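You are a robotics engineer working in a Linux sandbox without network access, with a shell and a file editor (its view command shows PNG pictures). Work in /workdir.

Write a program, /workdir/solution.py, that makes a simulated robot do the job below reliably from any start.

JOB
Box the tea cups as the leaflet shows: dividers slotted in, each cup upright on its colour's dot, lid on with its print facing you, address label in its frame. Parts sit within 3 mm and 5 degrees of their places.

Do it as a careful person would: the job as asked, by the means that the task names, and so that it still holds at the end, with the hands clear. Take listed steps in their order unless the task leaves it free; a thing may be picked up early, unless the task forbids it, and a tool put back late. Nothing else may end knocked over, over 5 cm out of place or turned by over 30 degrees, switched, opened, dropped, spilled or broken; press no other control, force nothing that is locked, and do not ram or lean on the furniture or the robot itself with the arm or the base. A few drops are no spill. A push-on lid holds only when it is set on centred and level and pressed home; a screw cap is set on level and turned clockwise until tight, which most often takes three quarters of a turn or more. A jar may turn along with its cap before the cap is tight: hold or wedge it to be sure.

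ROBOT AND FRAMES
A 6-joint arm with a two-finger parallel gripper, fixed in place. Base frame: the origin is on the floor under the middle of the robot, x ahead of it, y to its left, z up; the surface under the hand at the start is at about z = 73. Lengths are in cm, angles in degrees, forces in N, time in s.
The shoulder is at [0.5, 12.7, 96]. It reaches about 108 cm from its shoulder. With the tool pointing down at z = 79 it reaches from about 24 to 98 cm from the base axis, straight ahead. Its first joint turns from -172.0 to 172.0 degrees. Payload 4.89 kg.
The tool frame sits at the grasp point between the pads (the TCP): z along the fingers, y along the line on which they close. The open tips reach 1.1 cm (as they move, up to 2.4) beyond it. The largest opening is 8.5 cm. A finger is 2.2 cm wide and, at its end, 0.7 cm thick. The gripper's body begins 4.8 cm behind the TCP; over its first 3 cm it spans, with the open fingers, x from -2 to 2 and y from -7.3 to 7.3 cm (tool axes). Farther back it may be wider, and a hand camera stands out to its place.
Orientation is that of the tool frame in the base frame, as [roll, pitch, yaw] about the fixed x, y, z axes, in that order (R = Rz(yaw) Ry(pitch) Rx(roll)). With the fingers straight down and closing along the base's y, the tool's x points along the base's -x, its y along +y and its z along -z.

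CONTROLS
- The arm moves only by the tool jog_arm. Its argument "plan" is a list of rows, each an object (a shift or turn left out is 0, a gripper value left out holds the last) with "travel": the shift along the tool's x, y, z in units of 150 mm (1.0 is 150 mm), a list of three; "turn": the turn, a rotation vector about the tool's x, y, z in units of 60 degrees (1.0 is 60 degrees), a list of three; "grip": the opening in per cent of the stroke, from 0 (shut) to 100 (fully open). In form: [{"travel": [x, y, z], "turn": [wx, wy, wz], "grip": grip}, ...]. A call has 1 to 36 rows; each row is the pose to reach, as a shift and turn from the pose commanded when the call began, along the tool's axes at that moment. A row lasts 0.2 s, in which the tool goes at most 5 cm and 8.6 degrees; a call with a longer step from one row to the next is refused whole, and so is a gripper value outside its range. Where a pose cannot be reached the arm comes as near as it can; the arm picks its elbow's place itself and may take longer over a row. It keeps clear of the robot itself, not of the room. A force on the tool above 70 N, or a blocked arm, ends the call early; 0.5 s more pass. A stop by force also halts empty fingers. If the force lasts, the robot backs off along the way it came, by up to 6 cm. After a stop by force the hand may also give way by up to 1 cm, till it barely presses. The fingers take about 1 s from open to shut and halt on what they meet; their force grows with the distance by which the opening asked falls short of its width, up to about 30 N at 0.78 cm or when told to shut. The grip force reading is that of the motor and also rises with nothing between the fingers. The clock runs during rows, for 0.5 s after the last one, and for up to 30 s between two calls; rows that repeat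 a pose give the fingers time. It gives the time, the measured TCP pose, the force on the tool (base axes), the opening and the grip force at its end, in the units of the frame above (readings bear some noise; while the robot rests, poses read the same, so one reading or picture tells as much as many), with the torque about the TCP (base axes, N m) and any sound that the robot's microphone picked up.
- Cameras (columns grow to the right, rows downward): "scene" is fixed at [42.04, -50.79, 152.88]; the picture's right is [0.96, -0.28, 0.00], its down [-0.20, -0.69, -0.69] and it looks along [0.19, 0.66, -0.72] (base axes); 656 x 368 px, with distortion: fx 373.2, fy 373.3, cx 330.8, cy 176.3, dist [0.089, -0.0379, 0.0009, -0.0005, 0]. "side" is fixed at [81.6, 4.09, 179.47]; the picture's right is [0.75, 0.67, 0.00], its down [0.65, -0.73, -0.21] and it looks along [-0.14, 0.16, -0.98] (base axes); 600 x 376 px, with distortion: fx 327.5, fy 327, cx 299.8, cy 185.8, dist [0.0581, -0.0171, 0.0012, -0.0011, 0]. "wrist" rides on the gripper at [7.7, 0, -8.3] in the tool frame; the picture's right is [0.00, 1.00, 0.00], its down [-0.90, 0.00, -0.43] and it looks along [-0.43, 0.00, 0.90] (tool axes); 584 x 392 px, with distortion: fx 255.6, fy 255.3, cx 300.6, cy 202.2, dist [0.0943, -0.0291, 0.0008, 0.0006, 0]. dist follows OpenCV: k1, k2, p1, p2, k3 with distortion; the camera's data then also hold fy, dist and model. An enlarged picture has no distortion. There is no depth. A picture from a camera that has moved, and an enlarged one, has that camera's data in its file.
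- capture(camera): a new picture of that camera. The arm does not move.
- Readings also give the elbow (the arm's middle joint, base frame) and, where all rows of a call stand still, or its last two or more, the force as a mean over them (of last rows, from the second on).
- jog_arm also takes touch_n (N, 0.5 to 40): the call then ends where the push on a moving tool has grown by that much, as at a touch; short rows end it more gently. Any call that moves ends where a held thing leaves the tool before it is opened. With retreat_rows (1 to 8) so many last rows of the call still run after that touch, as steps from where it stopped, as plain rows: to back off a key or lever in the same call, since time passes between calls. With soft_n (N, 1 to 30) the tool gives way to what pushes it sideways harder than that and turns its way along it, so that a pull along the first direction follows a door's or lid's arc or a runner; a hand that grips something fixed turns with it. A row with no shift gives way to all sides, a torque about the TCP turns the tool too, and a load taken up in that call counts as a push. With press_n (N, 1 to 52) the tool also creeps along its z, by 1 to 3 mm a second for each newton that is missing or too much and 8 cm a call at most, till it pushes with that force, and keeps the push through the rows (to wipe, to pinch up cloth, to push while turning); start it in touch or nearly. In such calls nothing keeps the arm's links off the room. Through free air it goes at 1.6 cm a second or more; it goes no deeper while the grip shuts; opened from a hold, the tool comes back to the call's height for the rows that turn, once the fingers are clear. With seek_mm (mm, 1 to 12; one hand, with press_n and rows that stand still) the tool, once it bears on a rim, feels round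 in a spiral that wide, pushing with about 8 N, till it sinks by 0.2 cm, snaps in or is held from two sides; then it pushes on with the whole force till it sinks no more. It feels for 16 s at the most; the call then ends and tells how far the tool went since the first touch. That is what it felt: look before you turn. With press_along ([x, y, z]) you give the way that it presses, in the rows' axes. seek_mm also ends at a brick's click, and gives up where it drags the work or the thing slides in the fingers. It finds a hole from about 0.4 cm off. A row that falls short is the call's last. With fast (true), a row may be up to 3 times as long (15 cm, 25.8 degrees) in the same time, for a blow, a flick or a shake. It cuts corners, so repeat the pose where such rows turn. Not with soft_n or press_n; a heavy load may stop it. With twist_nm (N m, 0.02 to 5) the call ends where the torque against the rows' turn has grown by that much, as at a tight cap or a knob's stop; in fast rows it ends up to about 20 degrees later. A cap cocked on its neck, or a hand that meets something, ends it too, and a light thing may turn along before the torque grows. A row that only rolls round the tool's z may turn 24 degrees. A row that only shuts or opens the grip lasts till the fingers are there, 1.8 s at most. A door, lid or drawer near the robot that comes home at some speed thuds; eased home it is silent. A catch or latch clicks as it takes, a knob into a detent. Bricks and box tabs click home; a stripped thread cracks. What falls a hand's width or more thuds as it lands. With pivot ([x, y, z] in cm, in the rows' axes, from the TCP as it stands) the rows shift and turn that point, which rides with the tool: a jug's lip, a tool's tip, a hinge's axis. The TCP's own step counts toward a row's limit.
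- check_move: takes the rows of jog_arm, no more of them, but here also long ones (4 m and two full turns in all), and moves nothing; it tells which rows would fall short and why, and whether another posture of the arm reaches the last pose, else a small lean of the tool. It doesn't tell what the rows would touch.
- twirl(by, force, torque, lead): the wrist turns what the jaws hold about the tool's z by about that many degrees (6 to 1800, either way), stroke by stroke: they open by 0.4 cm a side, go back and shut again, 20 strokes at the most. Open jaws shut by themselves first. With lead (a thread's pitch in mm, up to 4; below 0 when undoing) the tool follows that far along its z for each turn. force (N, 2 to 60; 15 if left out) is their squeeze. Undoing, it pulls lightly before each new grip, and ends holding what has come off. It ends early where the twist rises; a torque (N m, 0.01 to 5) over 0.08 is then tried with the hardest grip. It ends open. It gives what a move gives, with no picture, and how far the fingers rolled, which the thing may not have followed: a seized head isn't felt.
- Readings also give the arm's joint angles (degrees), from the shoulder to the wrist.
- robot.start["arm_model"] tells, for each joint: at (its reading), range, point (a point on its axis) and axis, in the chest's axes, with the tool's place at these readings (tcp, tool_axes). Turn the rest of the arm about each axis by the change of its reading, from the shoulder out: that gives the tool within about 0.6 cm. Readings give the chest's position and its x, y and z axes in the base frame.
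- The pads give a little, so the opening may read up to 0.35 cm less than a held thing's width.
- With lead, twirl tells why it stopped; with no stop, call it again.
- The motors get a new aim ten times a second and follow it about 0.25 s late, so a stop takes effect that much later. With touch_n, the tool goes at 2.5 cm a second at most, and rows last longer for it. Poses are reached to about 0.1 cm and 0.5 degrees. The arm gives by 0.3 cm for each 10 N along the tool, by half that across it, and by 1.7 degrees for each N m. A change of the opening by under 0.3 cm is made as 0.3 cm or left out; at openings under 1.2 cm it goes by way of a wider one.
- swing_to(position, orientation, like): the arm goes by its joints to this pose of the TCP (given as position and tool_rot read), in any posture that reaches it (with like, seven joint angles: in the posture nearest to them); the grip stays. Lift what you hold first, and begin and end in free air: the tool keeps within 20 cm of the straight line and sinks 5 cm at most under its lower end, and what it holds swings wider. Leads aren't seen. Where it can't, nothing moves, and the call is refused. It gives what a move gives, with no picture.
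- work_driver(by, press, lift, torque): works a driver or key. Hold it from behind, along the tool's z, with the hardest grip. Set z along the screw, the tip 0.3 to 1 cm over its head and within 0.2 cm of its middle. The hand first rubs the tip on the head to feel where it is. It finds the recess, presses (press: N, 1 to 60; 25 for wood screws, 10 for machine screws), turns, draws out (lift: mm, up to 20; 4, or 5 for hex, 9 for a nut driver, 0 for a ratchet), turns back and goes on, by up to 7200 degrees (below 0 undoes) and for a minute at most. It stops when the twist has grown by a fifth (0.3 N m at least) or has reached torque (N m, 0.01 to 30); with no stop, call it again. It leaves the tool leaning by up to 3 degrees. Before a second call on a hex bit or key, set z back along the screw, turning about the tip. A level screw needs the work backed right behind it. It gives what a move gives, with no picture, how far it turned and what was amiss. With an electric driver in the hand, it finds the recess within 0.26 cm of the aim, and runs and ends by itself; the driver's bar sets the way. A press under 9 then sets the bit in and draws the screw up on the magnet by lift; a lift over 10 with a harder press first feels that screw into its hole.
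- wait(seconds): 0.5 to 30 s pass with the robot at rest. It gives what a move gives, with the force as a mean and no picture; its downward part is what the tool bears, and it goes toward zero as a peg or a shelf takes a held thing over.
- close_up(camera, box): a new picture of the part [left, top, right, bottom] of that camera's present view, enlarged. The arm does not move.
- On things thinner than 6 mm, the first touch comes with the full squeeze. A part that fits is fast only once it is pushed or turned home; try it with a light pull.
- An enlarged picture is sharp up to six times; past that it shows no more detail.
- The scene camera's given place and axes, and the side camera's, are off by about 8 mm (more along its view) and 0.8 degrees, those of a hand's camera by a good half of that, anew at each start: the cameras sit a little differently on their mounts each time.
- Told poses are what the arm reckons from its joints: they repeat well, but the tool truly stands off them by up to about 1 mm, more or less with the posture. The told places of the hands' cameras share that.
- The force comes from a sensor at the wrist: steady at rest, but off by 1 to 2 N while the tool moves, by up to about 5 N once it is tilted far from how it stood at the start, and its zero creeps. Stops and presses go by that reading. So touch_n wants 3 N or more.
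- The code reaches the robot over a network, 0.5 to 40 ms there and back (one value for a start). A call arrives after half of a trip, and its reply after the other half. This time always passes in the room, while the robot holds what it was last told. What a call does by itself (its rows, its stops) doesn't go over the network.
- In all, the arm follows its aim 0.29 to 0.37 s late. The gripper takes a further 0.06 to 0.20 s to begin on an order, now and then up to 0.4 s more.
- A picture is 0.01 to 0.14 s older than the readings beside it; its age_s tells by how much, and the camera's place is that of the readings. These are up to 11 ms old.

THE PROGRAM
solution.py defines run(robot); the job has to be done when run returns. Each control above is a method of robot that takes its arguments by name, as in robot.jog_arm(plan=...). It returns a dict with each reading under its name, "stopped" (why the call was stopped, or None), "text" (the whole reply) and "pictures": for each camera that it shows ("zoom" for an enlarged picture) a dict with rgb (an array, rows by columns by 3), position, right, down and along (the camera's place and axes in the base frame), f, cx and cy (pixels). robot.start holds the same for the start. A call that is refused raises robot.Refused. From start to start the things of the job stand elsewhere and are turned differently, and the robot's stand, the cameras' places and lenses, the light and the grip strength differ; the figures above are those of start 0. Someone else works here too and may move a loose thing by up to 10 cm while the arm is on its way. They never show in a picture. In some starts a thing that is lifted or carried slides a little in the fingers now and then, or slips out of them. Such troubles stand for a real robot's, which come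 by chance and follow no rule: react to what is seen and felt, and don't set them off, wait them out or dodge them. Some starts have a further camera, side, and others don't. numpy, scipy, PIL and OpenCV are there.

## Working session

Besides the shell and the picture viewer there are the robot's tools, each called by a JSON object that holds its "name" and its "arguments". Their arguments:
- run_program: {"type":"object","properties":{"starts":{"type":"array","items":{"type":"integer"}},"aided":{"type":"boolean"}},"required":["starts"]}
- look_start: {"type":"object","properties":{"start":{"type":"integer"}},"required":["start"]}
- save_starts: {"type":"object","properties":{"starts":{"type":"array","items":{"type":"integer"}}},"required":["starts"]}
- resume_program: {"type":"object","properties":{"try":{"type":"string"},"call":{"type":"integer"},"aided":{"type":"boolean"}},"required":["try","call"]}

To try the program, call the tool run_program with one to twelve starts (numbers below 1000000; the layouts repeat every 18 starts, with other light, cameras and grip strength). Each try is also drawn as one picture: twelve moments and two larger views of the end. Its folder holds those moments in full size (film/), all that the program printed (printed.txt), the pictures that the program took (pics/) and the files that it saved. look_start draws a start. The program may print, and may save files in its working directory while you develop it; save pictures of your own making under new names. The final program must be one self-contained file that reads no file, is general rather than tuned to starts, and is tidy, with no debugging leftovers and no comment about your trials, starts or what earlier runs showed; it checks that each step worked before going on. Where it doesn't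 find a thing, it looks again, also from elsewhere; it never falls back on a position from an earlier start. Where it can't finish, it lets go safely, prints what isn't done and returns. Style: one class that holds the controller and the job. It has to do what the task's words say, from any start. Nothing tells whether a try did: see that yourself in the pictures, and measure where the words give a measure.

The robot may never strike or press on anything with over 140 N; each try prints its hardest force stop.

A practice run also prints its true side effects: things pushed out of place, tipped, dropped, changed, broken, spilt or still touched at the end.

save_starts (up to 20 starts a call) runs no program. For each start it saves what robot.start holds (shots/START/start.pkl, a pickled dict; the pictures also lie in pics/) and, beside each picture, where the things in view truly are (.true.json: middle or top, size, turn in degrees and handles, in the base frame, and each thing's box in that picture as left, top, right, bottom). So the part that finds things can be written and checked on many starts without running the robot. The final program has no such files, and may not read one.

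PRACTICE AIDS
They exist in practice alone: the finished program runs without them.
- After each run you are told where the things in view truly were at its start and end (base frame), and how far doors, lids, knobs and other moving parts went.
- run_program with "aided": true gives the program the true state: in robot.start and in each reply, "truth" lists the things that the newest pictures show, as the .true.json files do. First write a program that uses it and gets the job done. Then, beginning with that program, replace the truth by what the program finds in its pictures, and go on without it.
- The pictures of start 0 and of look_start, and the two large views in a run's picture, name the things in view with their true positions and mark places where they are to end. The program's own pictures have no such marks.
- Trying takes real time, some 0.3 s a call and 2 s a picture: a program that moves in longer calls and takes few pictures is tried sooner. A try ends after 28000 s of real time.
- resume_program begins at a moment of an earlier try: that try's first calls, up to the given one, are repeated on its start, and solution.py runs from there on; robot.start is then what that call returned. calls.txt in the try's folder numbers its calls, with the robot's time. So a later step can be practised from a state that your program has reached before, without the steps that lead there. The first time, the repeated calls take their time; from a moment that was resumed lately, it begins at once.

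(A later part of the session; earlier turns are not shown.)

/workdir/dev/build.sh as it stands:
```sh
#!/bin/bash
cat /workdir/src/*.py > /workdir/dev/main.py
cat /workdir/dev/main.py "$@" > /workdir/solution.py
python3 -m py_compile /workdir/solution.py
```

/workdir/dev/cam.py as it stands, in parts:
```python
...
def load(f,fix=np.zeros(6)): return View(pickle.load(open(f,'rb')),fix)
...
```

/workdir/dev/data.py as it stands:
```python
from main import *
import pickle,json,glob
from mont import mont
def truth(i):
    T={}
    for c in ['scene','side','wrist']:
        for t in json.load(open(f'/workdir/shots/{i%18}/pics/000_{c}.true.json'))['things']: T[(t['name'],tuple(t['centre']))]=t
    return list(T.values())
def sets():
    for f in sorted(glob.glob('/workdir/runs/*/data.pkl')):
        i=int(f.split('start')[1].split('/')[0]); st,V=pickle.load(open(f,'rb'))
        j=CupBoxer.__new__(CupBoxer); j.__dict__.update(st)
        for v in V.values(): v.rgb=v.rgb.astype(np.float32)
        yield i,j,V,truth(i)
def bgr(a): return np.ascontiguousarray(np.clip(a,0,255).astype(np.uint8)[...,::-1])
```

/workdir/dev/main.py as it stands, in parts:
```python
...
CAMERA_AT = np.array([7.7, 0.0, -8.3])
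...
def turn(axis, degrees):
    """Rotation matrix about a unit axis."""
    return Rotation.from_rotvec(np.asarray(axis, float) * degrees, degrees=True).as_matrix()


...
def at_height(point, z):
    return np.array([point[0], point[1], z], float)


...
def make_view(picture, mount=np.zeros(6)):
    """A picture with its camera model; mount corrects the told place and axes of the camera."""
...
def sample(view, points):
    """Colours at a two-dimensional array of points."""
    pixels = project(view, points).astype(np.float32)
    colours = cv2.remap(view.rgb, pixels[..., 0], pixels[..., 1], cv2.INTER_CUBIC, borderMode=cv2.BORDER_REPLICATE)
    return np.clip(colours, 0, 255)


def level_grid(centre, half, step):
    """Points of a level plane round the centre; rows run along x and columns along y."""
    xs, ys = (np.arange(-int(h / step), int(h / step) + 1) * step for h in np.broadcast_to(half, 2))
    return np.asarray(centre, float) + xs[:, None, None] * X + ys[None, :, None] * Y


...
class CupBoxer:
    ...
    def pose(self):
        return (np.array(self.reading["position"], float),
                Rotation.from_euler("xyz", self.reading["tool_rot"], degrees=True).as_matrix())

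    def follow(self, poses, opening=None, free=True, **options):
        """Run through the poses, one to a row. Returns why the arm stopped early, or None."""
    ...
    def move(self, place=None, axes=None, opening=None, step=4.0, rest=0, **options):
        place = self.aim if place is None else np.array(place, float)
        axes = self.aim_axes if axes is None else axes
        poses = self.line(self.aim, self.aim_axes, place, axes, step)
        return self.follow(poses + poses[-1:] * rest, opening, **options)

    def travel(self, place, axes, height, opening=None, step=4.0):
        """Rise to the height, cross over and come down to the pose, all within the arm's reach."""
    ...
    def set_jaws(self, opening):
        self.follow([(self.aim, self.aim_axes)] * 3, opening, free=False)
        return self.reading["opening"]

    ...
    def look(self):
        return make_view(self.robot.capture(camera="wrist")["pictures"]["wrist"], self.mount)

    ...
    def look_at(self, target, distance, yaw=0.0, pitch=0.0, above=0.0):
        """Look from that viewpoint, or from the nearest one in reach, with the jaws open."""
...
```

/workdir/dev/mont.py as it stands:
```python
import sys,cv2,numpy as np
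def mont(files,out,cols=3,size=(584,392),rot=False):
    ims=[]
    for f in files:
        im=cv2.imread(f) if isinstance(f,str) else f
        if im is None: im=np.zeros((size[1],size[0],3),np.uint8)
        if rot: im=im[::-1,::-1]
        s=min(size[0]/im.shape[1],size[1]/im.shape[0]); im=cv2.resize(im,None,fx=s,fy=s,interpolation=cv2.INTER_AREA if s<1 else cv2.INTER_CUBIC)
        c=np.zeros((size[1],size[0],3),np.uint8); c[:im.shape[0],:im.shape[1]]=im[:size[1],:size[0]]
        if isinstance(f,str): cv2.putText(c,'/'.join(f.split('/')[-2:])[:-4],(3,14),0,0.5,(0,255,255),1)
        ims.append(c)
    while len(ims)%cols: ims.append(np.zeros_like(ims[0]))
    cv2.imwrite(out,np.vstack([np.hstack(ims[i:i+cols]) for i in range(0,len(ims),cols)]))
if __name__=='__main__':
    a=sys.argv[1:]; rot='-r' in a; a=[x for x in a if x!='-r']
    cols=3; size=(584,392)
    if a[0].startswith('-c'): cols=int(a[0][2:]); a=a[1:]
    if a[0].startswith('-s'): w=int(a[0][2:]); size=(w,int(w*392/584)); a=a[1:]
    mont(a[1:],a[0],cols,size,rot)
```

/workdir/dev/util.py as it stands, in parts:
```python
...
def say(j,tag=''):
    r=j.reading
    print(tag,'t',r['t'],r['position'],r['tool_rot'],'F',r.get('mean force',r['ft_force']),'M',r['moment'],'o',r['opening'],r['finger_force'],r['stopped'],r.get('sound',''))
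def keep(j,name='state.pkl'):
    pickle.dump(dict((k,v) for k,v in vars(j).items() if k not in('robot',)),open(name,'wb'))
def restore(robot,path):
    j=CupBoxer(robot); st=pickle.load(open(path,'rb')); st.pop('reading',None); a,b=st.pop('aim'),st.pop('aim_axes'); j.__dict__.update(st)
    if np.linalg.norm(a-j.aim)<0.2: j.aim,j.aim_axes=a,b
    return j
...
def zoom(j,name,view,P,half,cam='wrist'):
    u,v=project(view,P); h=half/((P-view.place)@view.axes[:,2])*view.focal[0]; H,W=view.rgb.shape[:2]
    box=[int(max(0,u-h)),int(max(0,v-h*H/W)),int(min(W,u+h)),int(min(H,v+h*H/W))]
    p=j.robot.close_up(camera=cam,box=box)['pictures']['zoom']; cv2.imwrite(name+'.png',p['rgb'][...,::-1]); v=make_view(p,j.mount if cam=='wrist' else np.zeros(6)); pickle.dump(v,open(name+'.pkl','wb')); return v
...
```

{"name": "resume_program", "arguments": {"try": "011_start0", "call": 96}}

```text
start 0: the program ran to its end; ended at 166 s after 25 calls; force stops 0; side effects: none; picture: runs/012_start0/film.png
truly, at the start (base frame, cm): long divider middle [55.0, 18.0, 75.5], turned -90.0 degrees; short divider middle [67.5, -12.0, 75.5], turned -90.0 degrees; short divider middle [72.0, -12.0, 75.5], turned -90.0 degrees; short divider middle [76.5, -12.0, 75.5], turned -90.0 degrees; short divider middle [81.0, -12.0, 75.5], turned -90.0 degrees; blue tea cup middle [61.6, 8.8, 76.1], turned 17.0 degrees; green tea cup middle [62.6, 32.5, 76.1], turned -168.0 degrees; yellow tea cup middle [60.2, 24.6, 76.1], turned 45.0 degrees; red tea cup middle [54.4, 36.4, 76.1], turned -79.0 degrees; white tea cup middle [67.7, 50.1, 76.1], turned 64.0 degrees; yellow tea cup middle [71.0, 30.6, 76.1], turned 104.0 degrees; red tea cup middle [48.1, 27.6, 76.1],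 turned -131.0 degrees; white tea cup middle [88.9, 45.8, 76.1], turned -142.0 degrees; blue tea cup middle [59.2, 45.9, 76.1], turned 154.0 degrees; green tea cup middle [80.8, 34.0, 76.1], turned -167.0 degrees; gift box lid middle [55.2, -13.0, 77.8], turned -84.0 degrees
truly, at the end (base frame, cm): long divider middle [72.5, 12.1, 76.2], turned -90.0 degrees; short divider middle [72.5, 4.7, 76.2], turned 0.0 degrees; short divider middle [72.5, 9.7, 76.2], turned 0.0 degrees; short divider middle [72.5, 14.5, 76.2], turned 0.0 degrees; short divider middle [72.6, 19.4, 76.2], turned 0.0 degrees; blue tea cup middle [61.6, 8.8, 76.1], turned 17.0 degrees; green tea cup middle [62.6, 32.5, 76.1], turned -168.0 degrees; yellow tea cup middle [60.2, 24.6, 76.1], turned 45.0 degrees; red tea cup middle [54.4, 36.4, 76.1], turned -79.0 degrees; white tea cup middle [67.7, 50.1, 76.1], turned 64.0 degrees; yellow tea cup middle [71.0, 30.6, 76.1], turned 104.0 degrees; red tea cup middle [48.1, 27.6, 76.1], turned -131.0 degrees; white tea cup middle [88.9, 45.8, 76.1], turned -142.0 degrees; blue tea cup middle [59.2, 45.9, 76.1], turned 154.0 degrees; green tea cup middle [80.8, 34.0, 76.1], turned -167.0 degrees; gift box lid middle [72.5, 12.0, 79.0], turned -90.0 degrees
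down t 139.3 [55.19, -12.86, 82.95] [179.9, -0.1, -84.3] F [0.6, 0.4, -0.4] M [-0.03, 0.09, 0.01] o 4.03 0.0 None 
shut t 141.1 [55.18, -12.86, 82.95] [180.0, -0.1, -84.3] F [0.9, 0.32, -0.07] M [-0.28, 0.04, -0.04] o 1.36 30.9 None 
up t 143.2 [55.2, -12.86, 85.93] [179.9, -0.1, -84.3] F [0.64, 0.58, -2.57] M [-0.09, 0.07, -0.01] o 1.36 29.7 None 
over t 147.8 [72.5, 12.23, 91.51] [-179.7, -0.1, -90.2] F [0.6, 0.0, -1.7] M [0.01, 0.08, 0.01] o 1.36 29.9 None 
in t 153.9 [72.53, 12.16, 84.19] [-179.8, -0.1, -90.2] F [1.4, -0.1, 0.0] M [0.08, 0.21, -0.02] o 1.36 29.3 stopped in row 27: the force on the tool changed by as much as was asked; the commanded pose now lies on the row's line, as far along as the tool got 
short by 1.2289585620853671
press t 156.1 [72.53, 12.16, 84.18] [-179.6, -0.1, -90.1] F [-2.47, 0.24, 15.98] M [-0.02, 0.3, -0.02] o 1.36 29.2 None 
t: 156.1
position: [72.53, 12.16, 84.18]
tool_rot: [-179.6, -0.1, -90.1]
ft_force: [-3.3, 0.4, 18.7]
mean force: [-2.47, 0.24, 15.98]
moment: [-0.02, 0.3, -0.02]
opening: 1.36
finger_force: 29.2
joint angles: [-1.0, 34.7, 0.0, 90.6, 125.7, 90.1, -90.9]
elbow: [30.18, 0.3, 130.92]
joints allow a turn about the tool's z of: [260.0, -80.0]
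chest position: [-0.04, -0.02, 96.0]
chest axes: [[1.0, 0.0, 0.0006], [0.0, 1.0, 0.0001], [-0.0006, -0.0001, 1.0]]
open t 158.8 [72.53, 12.16, 84.19] [-179.7, -0.1, -90.2] F [0.76, 0.37, 0.05] M [-0.05, 0.12, 0.01] o 4.0 0.2 None 
empty t 162.2 [72.45, 12.19, 89.2] [-179.7, -0.1, -90.2] F [0.96, 0.53, -0.52] M [-0.09, 0.12, -0.01] o 0.0 24.2 None
```

```bash
cd /workdir && R=runs/012_start0; python3 dev/mont.py -c3 v/m.png $R/hover.png $R/shut.png $R/over.png $R/s.png $R/in.png $R/s2.png $R/out.png $R/s3.png $R/end.png; tail -2 $R/calls.txt; cat dev/e_label* 2>/dev/null | head; ls dev
```

```text
120 165.7 s capture
121 165.7 s capture
ba.py
base.py
build.sh
cam.py
collect.py
data.py
e1.py
e2.py
fix0.npy
m2.py
m3.py
main.py
meas.py
mont.py
util.py
```

View /workdir/v/m.png

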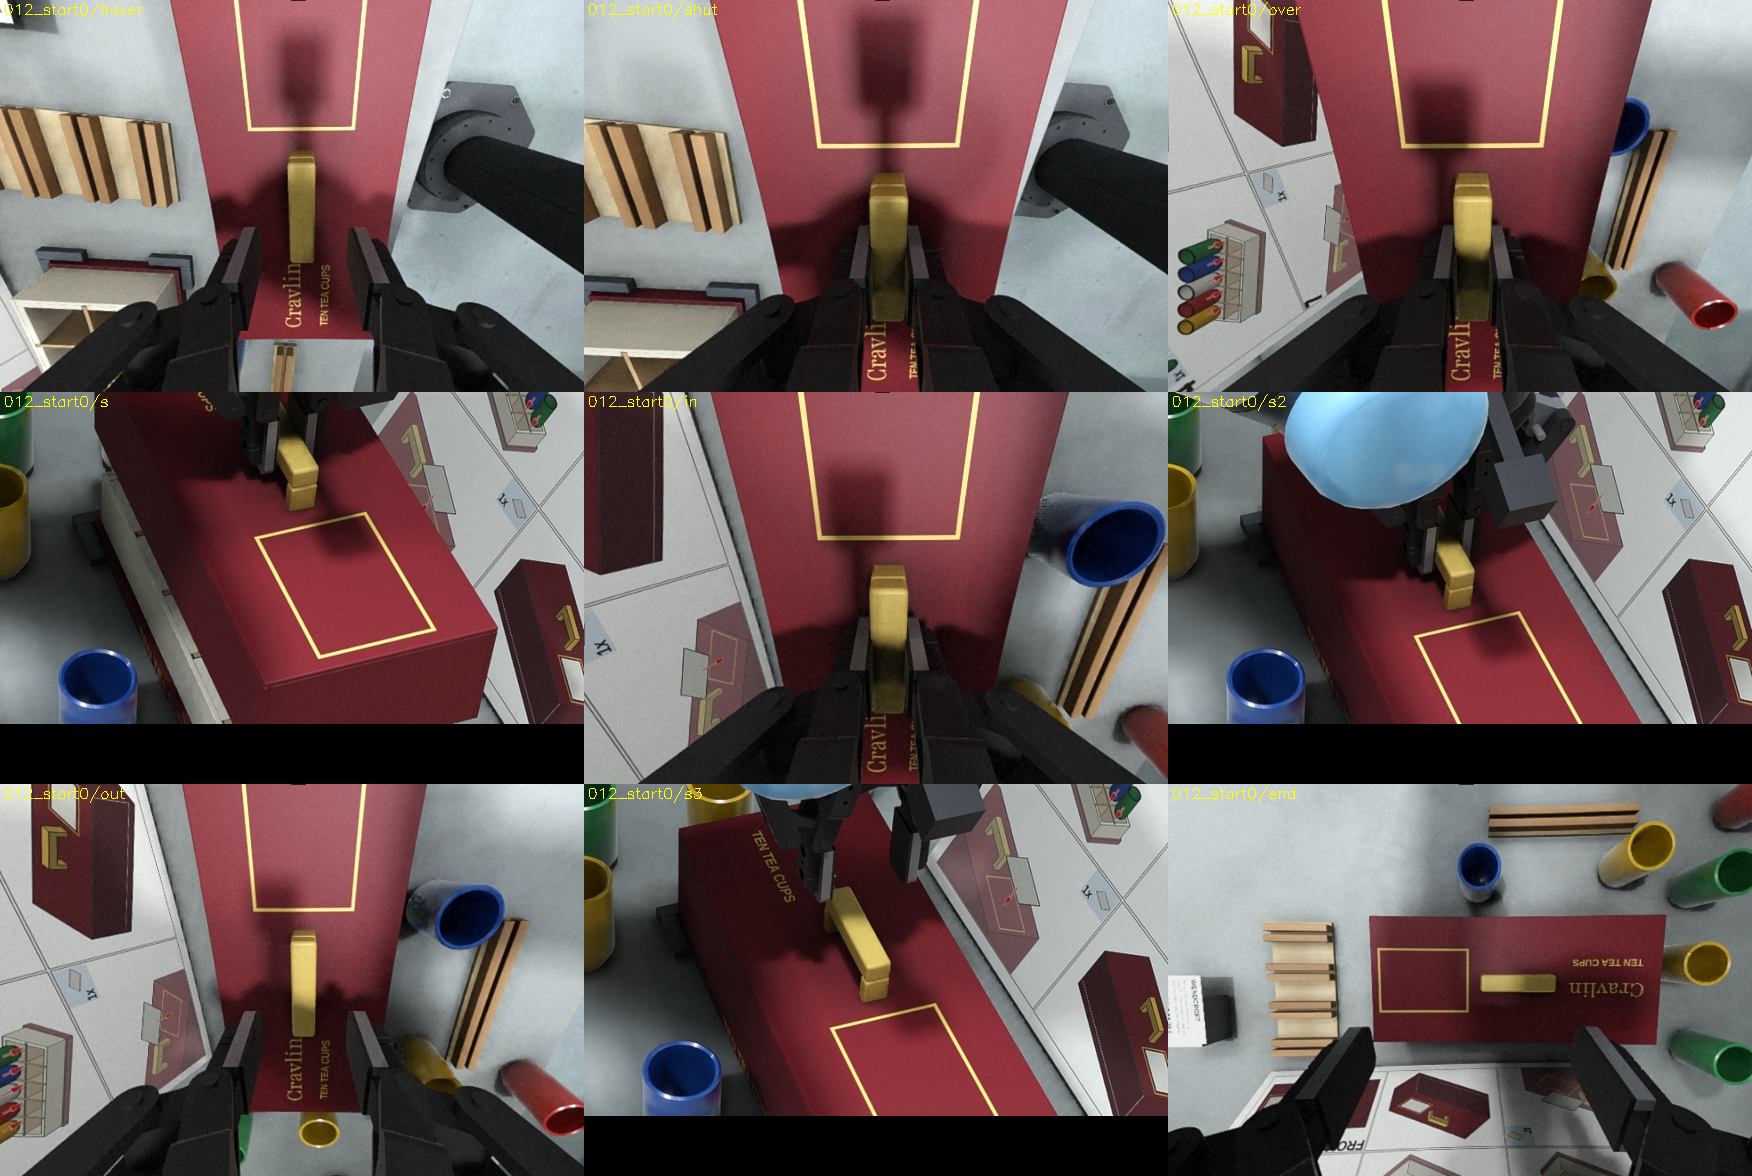

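```bash
cd /workdir && ls runs/006_start0 runs/007_start0 runs/008_start0; cut -c1-200 runs/008_start0/printed.txt | head -30
```

```text
runs/006_start0:
as.pkl
as.png
aw.pkl
aw.png
bs.pkl
bs.png
bw.pkl
bw.png
calls.txt
cs.pkl
cs.png
cw.pkl
cw.png
ds.pkl
ds.png
dw.pkl
dw.png
es.pkl
es.png
ew.pkl
ew.png
film
film.png
fs.pkl
fs.png
fw.pkl
fw.png
gs.pkl
gs.png
gw.pkl
gw.png
hs.pkl
hs.png
hw.pkl
hw.png
pics
printed.txt
solution.py

runs/007_start0:
calls.txt
film
film.png
pics
printed.txt
solution.py

runs/008_start0:
calls.txt
film
film.png
pics
printed.txt
solution.py
x0.pkl
x0.png
y0.pkl
y0.png
y100.pkl
y100.png
y20.pkl
y20.png
y47.pkl
y47.png
y65.pkl
y65.png
b'\x93NUMPY'
move [ 60.  -5. 112.] -> [59.97, -5.11, 112.01] [179.8, 0.0, -179.9] [0.9, 0.8, -0.7] 8.51 0.0 None []
move [ 62.  -8. 108.] -> [62.01, -8.05, 107.99] [179.9, -35.8, -113.0] [-1.9, 0.3, -2.0] 8.51 0.0 None []
move [ 62.  -8. 108.] -> [62.0, -8.04, 107.99] [180.0, -35.8, -113.1] [-1.9, -0.6, -2.3] 8.51 0.1 None []
move [ 62.  -8. 108.] -> [62.0, -8.04, 107.99] [180.0, -35.8, -113.1] [-2.1, -0.5, -2.2] 5.52 0.1 None []
move [ 62.  -8. 108.] -> [62.0, -8.04, 107.99] [-180.0, -35.8, -113.2] [-2.1, -0.6, -2.3] 4.03 0.0 None []
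move [ 62.  -8. 108.] -> [62.0, -8.04, 107.99] [180.0, -35.8, -113.1] [-1.9, -0.5, -2.5] 1.73 0.0 None []
move [ 62.  -8. 108.] -> [62.0, -8.04, 107.99] [180.0, -35.8, -113.2] [-2.2, -0.4, -2.2] 0.0 22.1 None []
move [ 62.  -8. 108.] -> [62.02, -8.05, 108.0] [144.0, -0.1, -23.3] [-1.3, -0.8, -2.3] 0.0 21.9 None []
```

```bash
cd /workdir && R=runs/006_start0; sed -n '/^def run/,$p' $R/solution.py; cut -c1-200 $R/printed.txt; python3 dev/mont.py -c4 -s440 v/m.png $R/{a,b,c,d}s.png $R/{a,b,c,d}w.png $R/{e,f,g,h}s.png $R/{e,f,g,h}w.png; sed -n '/^def run/,$p' runs/005_start0/solution.py; cut -c1-200 runs/005_start0/printed.txt; ls runs/005_start0
```

```text
def run(robot):
    a=Arm(robot)
    P={'scene': {'position': [42.04, -50.79, 152.88], 'right': [0.9596, -0.2813, 0.0], 'down': [-0.2033, -0.6935, -0.6912], 'along': [0.1944, 0.6633, -0.7227], 'f': 373.2, 'cx': 330.8, 'cy': 176.3, 'fy': 373.3, 'dist': [0.089, -0.0379, 0.0009, -0.0005, 0.0], 'model': 'radial', 'age_s': 0.128}, 'wrist': {'position': [41.04, 33.11, 114.0], 'right': [-0.0016, 1.0, 0.0038], 'down': [0.9032, -0.0002, 0.4293], 'along': [0.4293, 0.0042, -0.9032], 'f': 255.6, 'cx': 300.6, 'cy': 202.2, 'fy': 255.3, 'dist': [0.0943, -0.0291, 0.0008, 0.0006, 0.0], 'model': 'radial', 'age_s': 0.015}, 'side': {'position': [81.6, 4.09, 179.47], 'right': [0.7464, 0.6655, 0.0], 'down': [0.65, -0.7291, -0.2143], 'along': [-0.1426, 0.1599, -0.9768], 'f': 327.5, 'cx': 299.8, 'cy': 185.8, 'fy': 327.0, 'dist': [0.0581, -0.0171, 0.0012, -0.0011, 0.0], 'model': 'radial', 'age_s': 0.067}}
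    for k,sh in [('wrist',(392,584,3)),('scene',(368,656,3)),('side',(376,600,3))]:
        P[k]={x:np.array(y) if isinstance(y,list) else y for x,y in P[k].items()}; P[k]['rgb']=np.zeros(sh)
    a.r.start['pictures']=P
    def shots(n,P):
        a.zoomat(n+'w',P,7); a.zoomat(n+'s',P,9,'scene')
    a.move(a.p+[0,0,8])
    R=slant(-84,60); u=np.array([np.cos(np.radians(-84)),np.sin(np.radians(-84)),0]); up=np.array([0,0,1.])
    C=np.array([56.07,-21.25,79.9]); far=C+u*3.9
    tip=far-R[:,2]*6.2
    a.move(tip-R[:,2]*2.4+up*8,R)
    a.move(tip-R[:,2]*2.4+up*1,R,step=1.5); shots('a',C+up*2)
    a.move(tip-R[:,2]*2.4-up*.3,R,step=.5); shots('b',C+up*2)
    a.move(tip-R[:,2]*2.4-up*2,R,step=.5); shots('c',C+up*2)
    a.move(tip-R[:,2]*2.4-up*2-u*2,R,step=.5); shots('d',C+up*2)
    a.move(C-u*2.5+up*1.5-R[:,2]*2.4,R,step=.5); shots('e',C+up)
    a.move(C-u*2.5+up*1.5-R[:,2]*2.4+[.5,0,0],R,step=.5); shots('f',C+up)
    a.move(grip=20,hold=5); shots('g',C+up)
    a.move(a.p-R[:,2]*4,step=.5); shots('h',C+up)
move [ 72.26 -23.16  96.51] -> [72.27, -23.15, 96.52] [140.0, 0.0, 89.9] [2.8, -3.1, -1.6] 0.03 22.5 None []
move [ 56.03 -20.85  95.35] -> [56.04, -20.84, 95.34] [149.9, 0.3, 6.1] [0.7, -0.8, -2.3] 0.03 22.2 None []
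move [ 56.03 -20.85  88.35] -> [56.05, -20.88, 88.34] [149.9, 0.2, 6.1] [-0.4, -0.3, -2.4] 0.03 22.7 None []
move [ 56.03 -20.85  87.05] -> [56.05, -20.86, 87.01] [150.0, 0.2, 6.1] [0.0, -1.0, -1.6] 0.03 22.9 None []
move [ 56.03 -20.85  85.35] -> [56.03, -20.86, 85.32] [150.0, 0.2, 6.1] [-1.0, -1.4, -1.6] 0.03 22.2 None []
move [ 55.82 -18.86  85.35] -> [55.84, -18.91, 85.35] [149.9, 0.2, 6.1] [-0.5, -0.4, -2.9] 0.03 22.1 None []
move [ 55.68 -17.57  83.48] -> [55.67, -17.6, 83.51] [150.0, 0.2, 6.1] [-0.5, -1.1, -1.1] 0.03 22.7 None []
move [ 56.18 -17.57  83.48] -> [56.19, -17.52, 83.46] [150.0, 0.2, 6.1] [-0.5, -0.8, -2.6] 0.03 22.4 None []
move [ 56.18 -17.57  83.48] -> [56.21, -17.55, 83.48] [150.0, 0.2, 6.1] [-1.1, -0.3, -2.4] 1.68 0.0 None []
move [ 55.97 -15.58  86.94] -> [55.94, -15.61, 86.96] [150.0, 0.2, 6.1] [0.8, -1.1, -2.6] 1.68 0.0 None []
def run(robot):
    a=Arm(robot)
    a.move([60,-10,105],down(),grip=35)
    R=slant(0,50)
    a.move([62,-23,98],R)
    tip=np.array([72.4+1.5,-23.1,76.65])
    def shots(n,P=None):
        P=tip+[1,0,0] if P is None else P
        a.zoomat(n+'w',P,6); a.zoomat(n+'s',P,8,'scene')
    tcp=tip-R[:,2]*2.4
    a.move(tcp-R[:,2]*4,R); shots('a')
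    print(a.move(tcp,R,step=1)['text']); shots('b')
    a.move(grip=15,hold=4); shots('c')
    print(a.move(grip=0,hold=5)['text']); shots('d')
    for k in range(1,5):
        a.move(tcp+[0.3*k,0,1.2*k],step=.4,hold=2); shots(f'e{k}',tip+[1,0,k*.6])
    a.move(tcp+[0,0,10],step=1,hold=3); shots('f',tip+[1,0,8])
move [ 60. -10. 105.] -> [60.0, -10.07, 105.0] [179.8, 0.0, -179.9] [0.0, 0.7, -0.4] 3.01 0.0 None []
move [ 62. -23.  98.] -> [61.91, -23.01, 98.05] [139.9, 0.0, 89.9] [3.2, -2.5, -0.8] 3.01 0.0 None []
move [ 69.79 -23.1   81.55] -> [69.7, -23.14, 81.51] [140.0, 0.0, 89.9] [2.4, -2.7, -1.0] 3.01 0.2 None []
move [ 72.36 -23.1   78.49] -> [72.29, -23.13, 78.47] [140.0, 0.0, 89.9] [2.0, -2.5, -0.4] 3.01 0.0 None []
t: 9.6
position: [72.29, -23.13, 78.47]
tool_rot: [140.0, 0.0, 89.9]
ft_force: [2.0, -2.5, -0.4]
moment: [0.26, 0.27, 0.28]
opening: 3.01
finger_force: 0.0
joint angles: [-38.4, 43.2, 0.0, 111.7, 188.3, 66.5, 58.8]
elbow: [29.2, -17.5, 126.99]
joints allow a turn about the tool's z of: [110.0, -230.0]
chest position: [0.01, -0.01, 96.0]
chest axes: [[1.0, 0.0, 0.0], [0.0, 1.0, 0.0], [0.0, 0.0, 1.0]]
move [ 72.36 -23.1   78.49] -> [72.31, -23.15, 78.49] [139.9, 0.0, 89.9] [2.7, -3.2, -1.3] 1.31 0.1 None []
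move [ 72.36 -23.1   78.49] -> [72.4, -23.14, 79.07] [138.9, 0.2, 90.0] [5.4, -1.3, 9.9] 0.24 24.6 None []
t: 14.1
position: [72.4, -23.14, 79.07]
tool_rot: [138.9, 0.2, 90.0]
ft_force: [5.4, -1.3, 9.9]
mean force: [4.01, -1.82, 8.08]
moment: [0.26, -0.15, 0.25]
opening: 0.24
finger_force: 24.6
joint angles: [-38.5, 43.0, 0.0, 111.8, 189.2, 65.9, 58.9]
elbow: [29.11, -17.52, 127.09]
joints allow a turn about the tool's z of: [110.0, -230.0]
chest position: [-0.01, -0.0, 96.0]
chest axes: [[1.0, 0.0, 0.0002], [0.0, 1.0, -0.0001], [-0.0002, 0.0001, 1.0]]
move [ 72.66 -23.1   79.69] -> [72.58, -23.15, 79.69] [139.9, 0.0, 89.9] [2.3, -2.5, -1.3] 0.03 22.1 None []
move [ 72.96 -23.1   80.89] -> [72.89, -23.09, 80.86] [139.9, 0.0, 89.9] [2.7, -2.9, -2.4] 0.03 22.7 None []
move [ 73.26 -23.1   82.09] -> [73.2, -23.18, 82.09] [139.9, 0.0, 89.9] [2.6, -2.7, -1.6] 0.03 22.2 None []
move [ 73.56 -23.1   83.29] -> [73.51, -23.18, 83.27] [139.9, 0.0, 89.9] [2.8, -2.7, -1.7] 0.03 22.8 None []
move [ 72.36 -23.1   88.49] -> [72.26, -23.16, 88.5] [139.9, 0.0, 89.9] [2.5, -2.4, -1.2] 0.03 22.2 None []
as.pkl
as.png
aw.pkl
aw.png
bs.pkl
bs.png
bw.pkl
bw.png
calls.txt
cs.pkl
cs.png
cw.pkl
cw.png
ds.pkl
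ds.png
dw.pkl
dw.png
e1s.pkl
e1s.png
e1w.pkl
e1w.png
e2s.pkl
e2s.png
e2w.pkl
e2w.png
e3s.pkl
e3s.png
e3w.pkl
e3w.png
e4s.pkl
e4s.png
e4w.pkl
e4w.png
film
film.png
fs.pkl
fs.png
fw.pkl
fw.png
pics
printed.txt
solution.py
```

View /workdir/v/m.png

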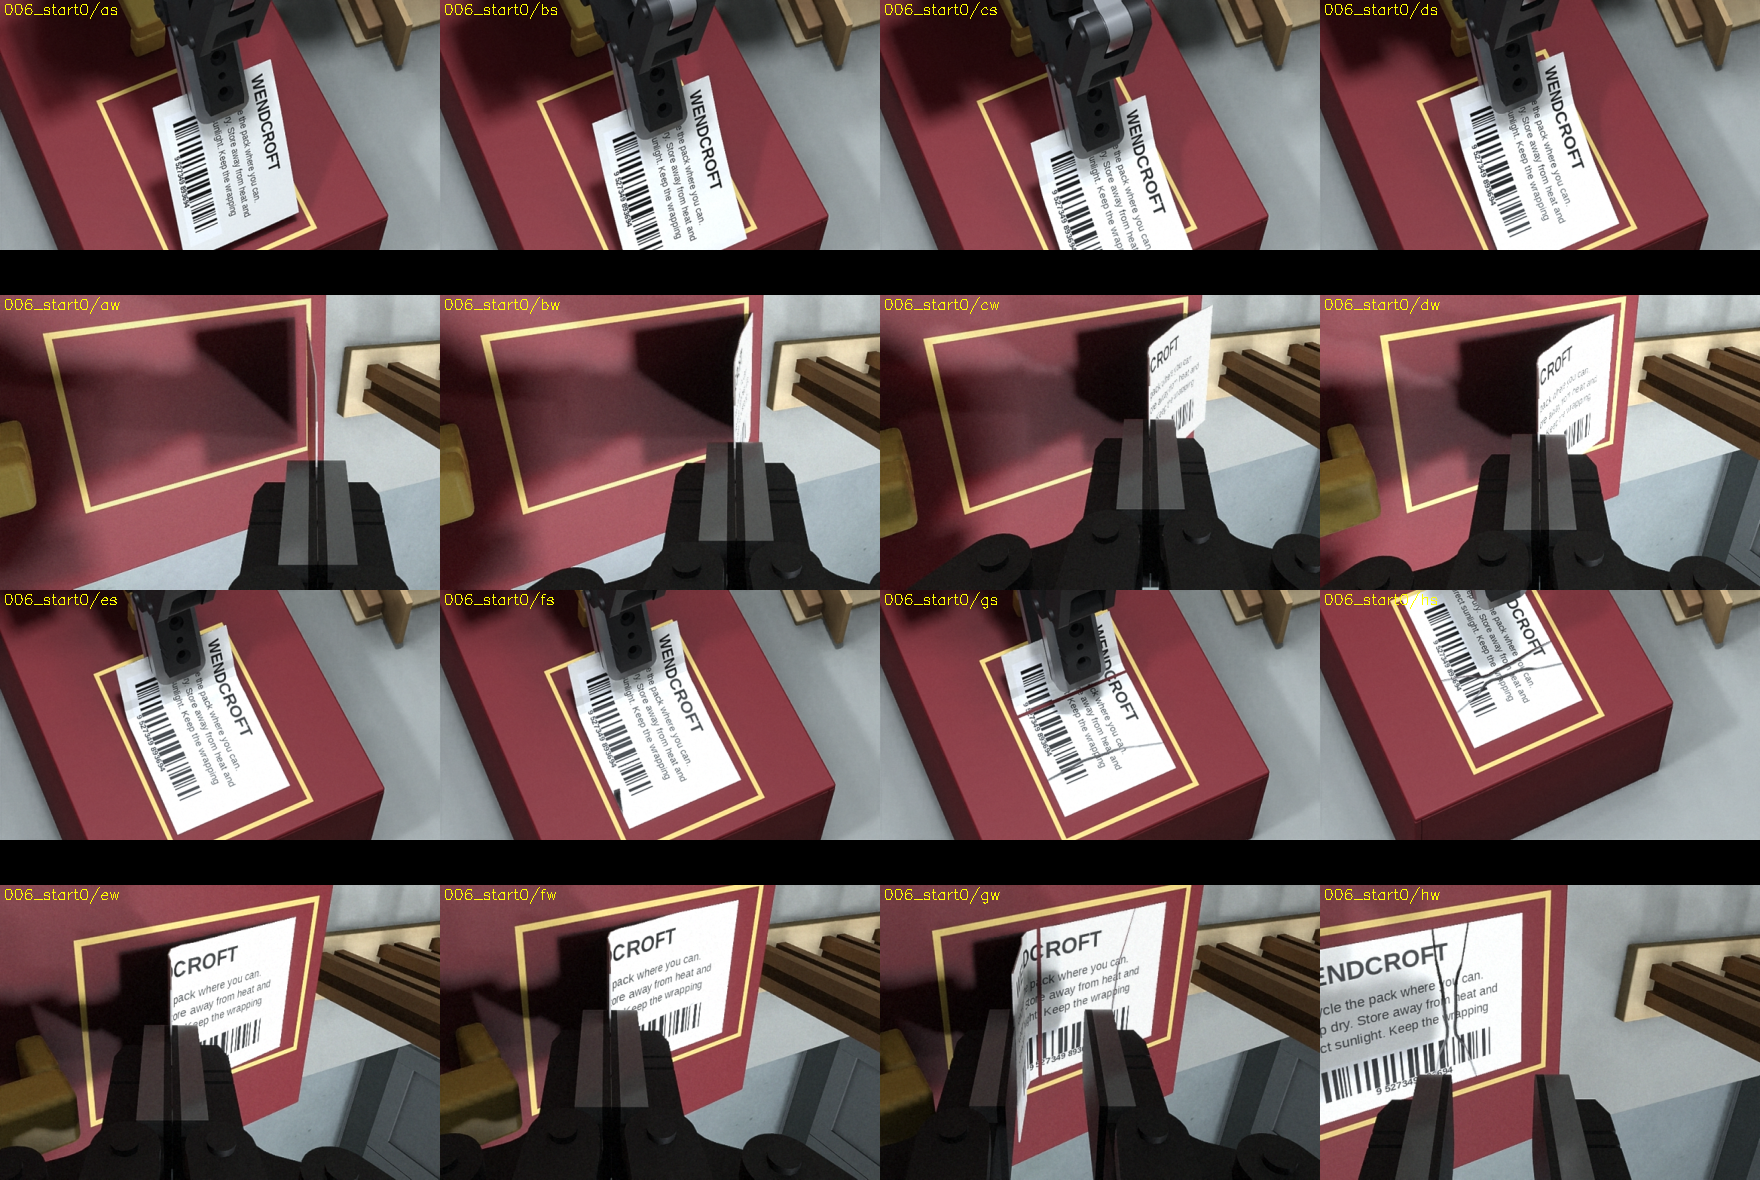

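```bash
cd /workdir && cat >> dev/util.py <<'EOF'
def slant(az,elev,flip=False):
    az,e=np.radians([az,elev]); z=np.array([np.cos(az)*np.cos(e),np.sin(az)*np.cos(e),-np.sin(e)])
    y=np.array([np.cos(az)*np.sin(e),np.sin(az)*np.sin(e),np.cos(e)])*(-1 if flip else 1)
    return np.array([np.cross(y,z),y,z]).T
class Eye:
    def __init__(s,j):
        s.j=j; s.sv=make_view(j.robot.capture(camera='scene')['pictures']['scene']); s.w=j.look()
    def wview(s):
        p,R=s.j.pose(); v=SimpleNamespace(**vars(s.w)); c,t=np.cos(np.radians(25.4)),np.sin(np.radians(25.4))
        v.place=p+R@CAMERA_AT; v.axes=R@np.array([[0,1,0],[-c,0,-t],[-t,0,c]]).T; return v
    def __call__(s,n,P,hw=6,hs=7,scene=True):
        P=np.array(P,float); say(s.j,n); zoom(s.j,n+'w',s.wview(),P,hw)
        if scene: zoom(s.j,n+'s',s.sv,P,hs,'scene')
EOF
cat > dev/e3.py <<'EOF'
def run(robot):
    j=restore(robot,'/workdir/runs/012_start0/state.pkl'); T=j.table; eye=Eye(j)
    v=j.look_at(np.array([76.3,-23,76.6]),16,0,25); zoom(j,'top',v,np.array([76.3,-23,76.6]),7)
    R=slant(0,45)
    tip=np.array([72.4+0.9,-23.0,76.65+0.5]); tcp=tip-R[:,2]*2.4
    j.travel(tcp-R[:,2]*3-X*1,R,T+20,3.5); eye('a',tip+X)
    j.move(tcp,step=.7,rest=2); eye('b',tip+X)
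    j.set_jaws(2.0); eye('c',tip+X)
    j.set_jaws(1.2); eye('d',tip+X)
    j.set_jaws(0); eye('e',tip+X)
    j.move(tcp+Z*2,step=.5,rest=2); eye('f',tip+X+Z)
    j.move(tcp+Z*8,step=1,rest=2); eye('g',tip+X*2+Z*6); keep(j)
    R=slant(-125,-20); 
    j.travel([62,-25,110],slant(-90,40),110)
    j.move([55,-32,118],slant(-110,0)); eye('h',j.aim+j.aim_axes[:,2]*5)
    j.move([55,-32,118],slant(-110,0)@turn(Z,-130)); eye('i',j.aim+j.aim_axes[:,2]*5)
EOF
dev/build.sh dev/util.py dev/e3.py
```

```text
(no output)
```

{"name": "resume_program", "arguments": {"try": "012_start0", "call": 121}}

```text
start 0: the program ran to its end; ended at 194 s after 33 calls; force stops 0; side effects: cb label is still touched; picture: runs/013_start0/film.png
truly, at the start (base frame, cm): long divider middle [55.0, 18.0, 75.5], turned -90.0 degrees; short divider middle [67.5, -12.0, 75.5], turned -90.0 degrees; short divider middle [72.0, -12.0, 75.5], turned -90.0 degrees; short divider middle [76.5, -12.0, 75.5], turned -90.0 degrees; short divider middle [81.0, -12.0, 75.5], turned -90.0 degrees; blue tea cup middle [61.6, 8.8, 76.1], turned 17.0 degrees; green tea cup middle [62.6, 32.5, 76.1], turned -168.0 degrees; yellow tea cup middle [60.2, 24.6, 76.1], turned 45.0 degrees; red tea cup middle [54.4, 36.4, 76.1], turned -79.0 degrees; white tea cup middle [67.7, 50.1, 76.1], turned 64.0 degrees; yellow tea cup middle [71.0, 30.6, 76.1], turned 104.0 degrees; red tea cup middle [48.1, 27.6, 76.1], turned -131.0 degrees; white tea cup middle [88.9, 45.8, 76.1], turned -142.0 degrees; blue tea cup middle [59.2, 45.9, 76.1], turned 154.0 degrees; green tea cup middle [80.8, 34.0, 76.1], turned -167.0 degrees; gift box lid middle [55.2, -13.0, 77.8], turned -84.0 degrees
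truly, at the end (base frame, cm): blue tea cup middle [61.6, 8.8, 76.1], turned 17.0 degrees; green tea cup middle [62.6, 32.5, 76.1], turned -168.0 degrees; yellow tea cup middle [60.2, 24.6, 76.1], turned 45.0 degrees; red tea cup middle [54.4, 36.4, 76.1], turned -79.0 degrees; white tea cup middle [67.7, 50.1, 76.1], turned 64.0 degrees; yellow tea cup middle [71.0, 30.6, 76.1], turned 104.0 degrees; red tea cup middle [48.1, 27.6, 76.1], turned -131.0 degrees; white tea cup middle [88.9, 45.8, 76.1], turned -142.0 degrees; blue tea cup middle [59.2, 45.9, 76.1], turned 154.0 degrees; green tea cup middle [80.8, 34.0, 76.1], turned -167.0 degrees; gift box lid middle [72.5, 12.0, 79.0], turned -90.0 degrees; white address label middle [54.4, -36.3, 115.5], turned -109.0 degrees; grooved post middle [53.5, -34.0, 79.5], turned -90.0 degrees; grooved post middle [53.5, -39.5, 79.5], turned -90.0 degrees; narrow panel middle [64.0, -42.0, 79.4], turned -90.0 degrees; grooved post middle [53.5, -45.0, 79.5], turned -90.0 degrees
a t 174.8 [68.57, -22.98, 80.99] [135.1, 0.0, 90.2] F [1.9, -3.1, -1.2] M [0.31, 0.17, 0.34] o 3.52 0.1 None 
b t 177.1 [71.65, -22.99, 78.88] [135.2, 0.0, 90.2] F [2.11, -3.55, -1.19] M [0.35, 0.2, 0.4] o 3.52 0.0 None 
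c t 178.8 [71.64, -23.02, 78.82] [135.2, 0.0, 90.2] F [2.21, -3.23, -1.11] M [0.31, 0.26, 0.33] o 2.03 0.1 None 
d t 180.4 [71.64, -23.02, 78.81] [135.2, 0.0, 90.2] F [2.45, -3.52, -1.09] M [0.33, 0.2, 0.35] o 1.25 0.2 None 
e t 181.9 [71.64, -23.02, 78.98] [134.9, 0.0, 90.2] F [2.37, -3.47, 0.78] M [0.29, 0.18, 0.26] o 0.13 23.4 None 
f t 183.8 [71.59, -22.99, 80.83] [135.2, 0.0, 90.2] F [2.79, -2.74, -2.01] M [0.25, 0.2, 0.27] o 0.03 22.4 None 
g t 186.4 [71.66, -22.99, 86.82] [135.2, 0.0, 90.2] F [2.27, -3.12, -2.06] M [0.3, 0.11, 0.34] o 0.03 22.3 None 
h t 192.7 [56.55, -30.55, 116.28] [99.3, 1.6, -15.8] F [-4.8, -3.8, -7.1] M [-0.94, 0.17, 0.42] o 0.03 22.5 None 
i t 194.3 [56.2, -30.97, 116.51] [99.7, 23.6, -12.4] F [-4.8, -4.9, -6.2] M [-0.81, 0.16, 0.36] o 0.03 22.8 None
```

```bash
cd /workdir && R=runs/013_start0; python3 dev/mont.py -c4 -s440 v/m.png $R/{b,c,d,e}s.png $R/{b,c,d,e}w.png $R/{f,g,h,i}s.png $R/{f,g}w.png $R/top.png $R/aw.png; cat $R/calls.txt | tail -34 | tr '\n' ';'
```

```text
121 165.7 s capture;122 165.8 s capture;123 165.8 s capture;124 169.2 s jog_arm;125 169.3 s capture;126 169.3 s close_up;127 174.8 s jog_arm;128 174.8 s close_up;129 174.9 s close_up;130 177.1 s jog_arm;131 177.2 s close_up;132 177.2 s close_up;133 178.8 s jog_arm;134 178.9 s close_up;135 178.9 s close_up;136 180.4 s jog_arm;137 180.4 s close_up;138 180.5 s close_up;139 181.9 s jog_arm;140 181.9 s close_up;141 182.0 s close_up;142 183.8 s jog_arm;143 183.9 s close_up;144 183.9 s close_up;145 186.4 s jog_arm;146 186.4 s close_up;147 186.5 s close_up;148 191.1 s jog_arm;149 192.7 s jog_arm;150 192.8 s close_up;151 192.8 s close_up;152 194.3 s jog_arm;153 194.3 s close_up;154 194.3 s close_up;
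```

View /workdir/v/m.png

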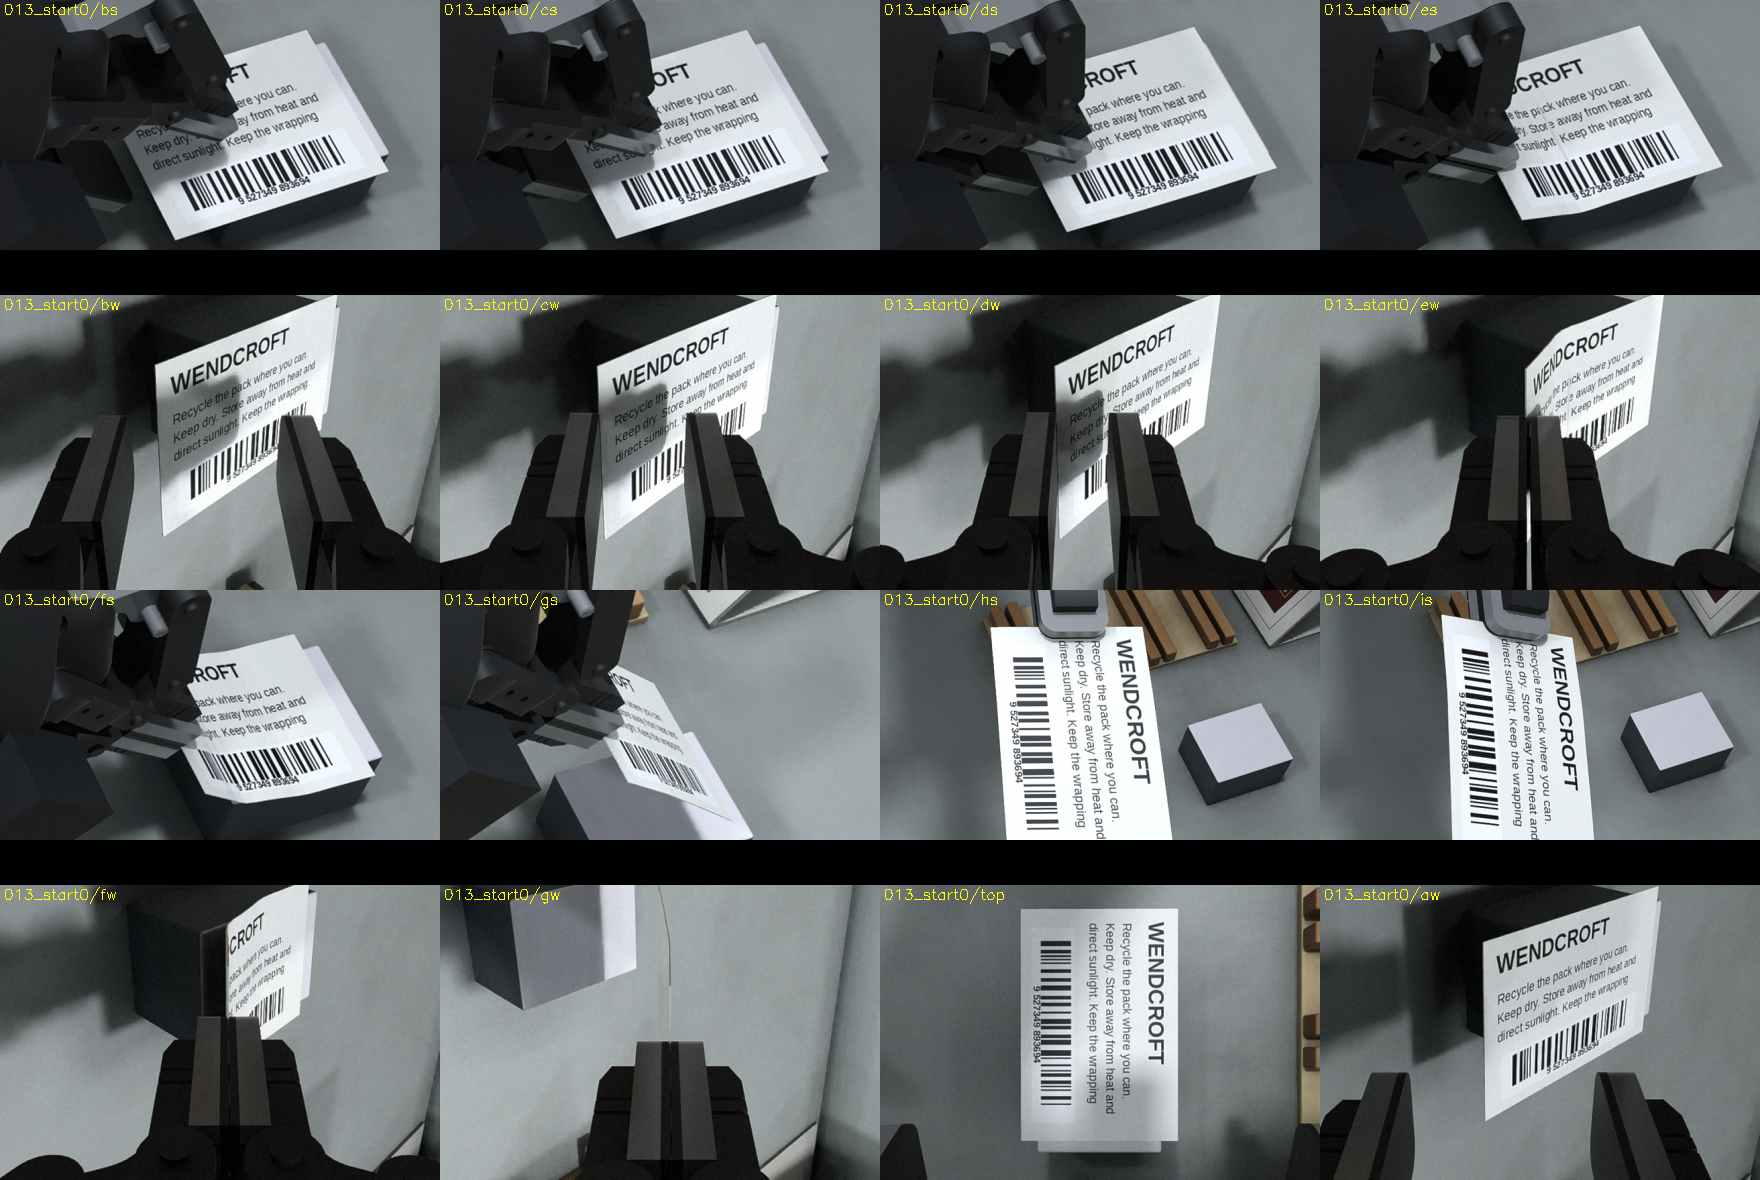

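```bash
cd /workdir/dev && cat > m4.py <<'EOF'
from data import *
v=pickle.load(open('/workdir/runs/012_start0/end.pkl','rb')); st=pickle.load(open('/workdir/runs/012_start0/state.pkl','rb'))
B=st['box'];T=st['table']; print(B,T)
step=0.02
g=level_grid(at_height(B,T+8.13),(7,15),step); im=sample(v,g)
G=im[...,1]
def prof(a,c0):
    return a
ys=g[0,:,1]-B[1]; xs=g[:,0,0]-B[0]
p=G[np.abs(xs-1.7)<0.6].mean(0); from scipy.signal import find_peaks
pk,pr=find_peaks(p,prominence=40,width=1); print('y',ys[pk].round(2),(pr['widths']*step).round(2))
p=G[:,np.abs(ys+8.3)<2].mean(1); pk,pr=find_peaks(p,prominence=40,width=1); print('x',xs[pk].round(2),(pr['widths']*step).round(2))
r=(im[...,0]-im[...,1])/(im[...,0]+10)
for nm,p,c in (('y',r[np.abs(xs+4)<0.6].mean(0),ys),('x',r[:,np.abs(ys+0)<2].mean(1),xs)):
    d=np.abs(np.gradient(p)); pk,_=find_peaks(d,height=d.max()*.3,distance=15); print(nm,'edges',c[pk].round(2))
cv2.imwrite('../v/m.png',bgr(im[::-1,::-1]))
EOF
python3 m4.py; cd ..; cat > dev/e4.py <<'EOF'
def run(robot):
    j=restore(robot,'/workdir/runs/013_start0/state.pkl'); T=j.table; eye=Eye(j)
    top=T+8.13; C=at_height(j.box,top)+[0,-8.3,0]; u=-Y; e=62; R=slant(-90,e); l=2.6; over=0.4
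    far=C+u*3.9
    def tcp(hinge): return hinge-R[:,2]*(2.4+l-over)
    def shape(t3):
        f=lambda a:[a[1]-t3-a[0]*np.cos(np.radians(t3)), e-a[1]-a[0]*(np.cos(np.radians(t3))+np.cos(np.radians(a[1])))]
        return least_squares(f,[10,30]).x[1]
    def hinge(t3,t2): return far+sum(l*(-u*np.cos(np.radians(t))+Z*np.sin(np.radians(t))) for t in (t3,t2))
    j.travel(tcp(hinge(e,e))+Z*0.6,R,T+24); eye('a',C+Z*1.5)
    for n,t3 in zip('bcde',(45,30,15,0)):
        j.move(tcp(hinge(t3,shape(t3))),step=.3,rest=2); eye(n,C+Z)
    j.move(tcp(hinge(0,11)),step=.2,rest=2); eye('f',C+Z)
    j.move(tcp(hinge(0,1)),step=.2,rest=2); eye('g',C+Z); keep(j)
    p=j.aim.copy()
    j.follow([(p+R[:,1]*t,R) for t in (0,.2,.45,.7,.7,.7)],1.4); eye('h',C+Z)
    for n,d in zip('ijk',(.3,.6,1.2)):
        j.move(p+R[:,1]*.7-R[:,2]*d,step=.1,rest=2); eye(n,C+Z)
    j.move(j.aim+Z*3,step=.3); eye('l',C+Z)
EOF
dev/build.sh dev/util.py dev/e4.py
```

```text
[72.51942365 12.12349121 74.23191716] 72.93191716181063
y [-12.56  -4.34] [0.21 0.23]
x [-2.96  2.88] [0.2  0.24]
y edges [-13.22  13.16]
x edges [-5.92 -0.62  1.08  5.92]
```

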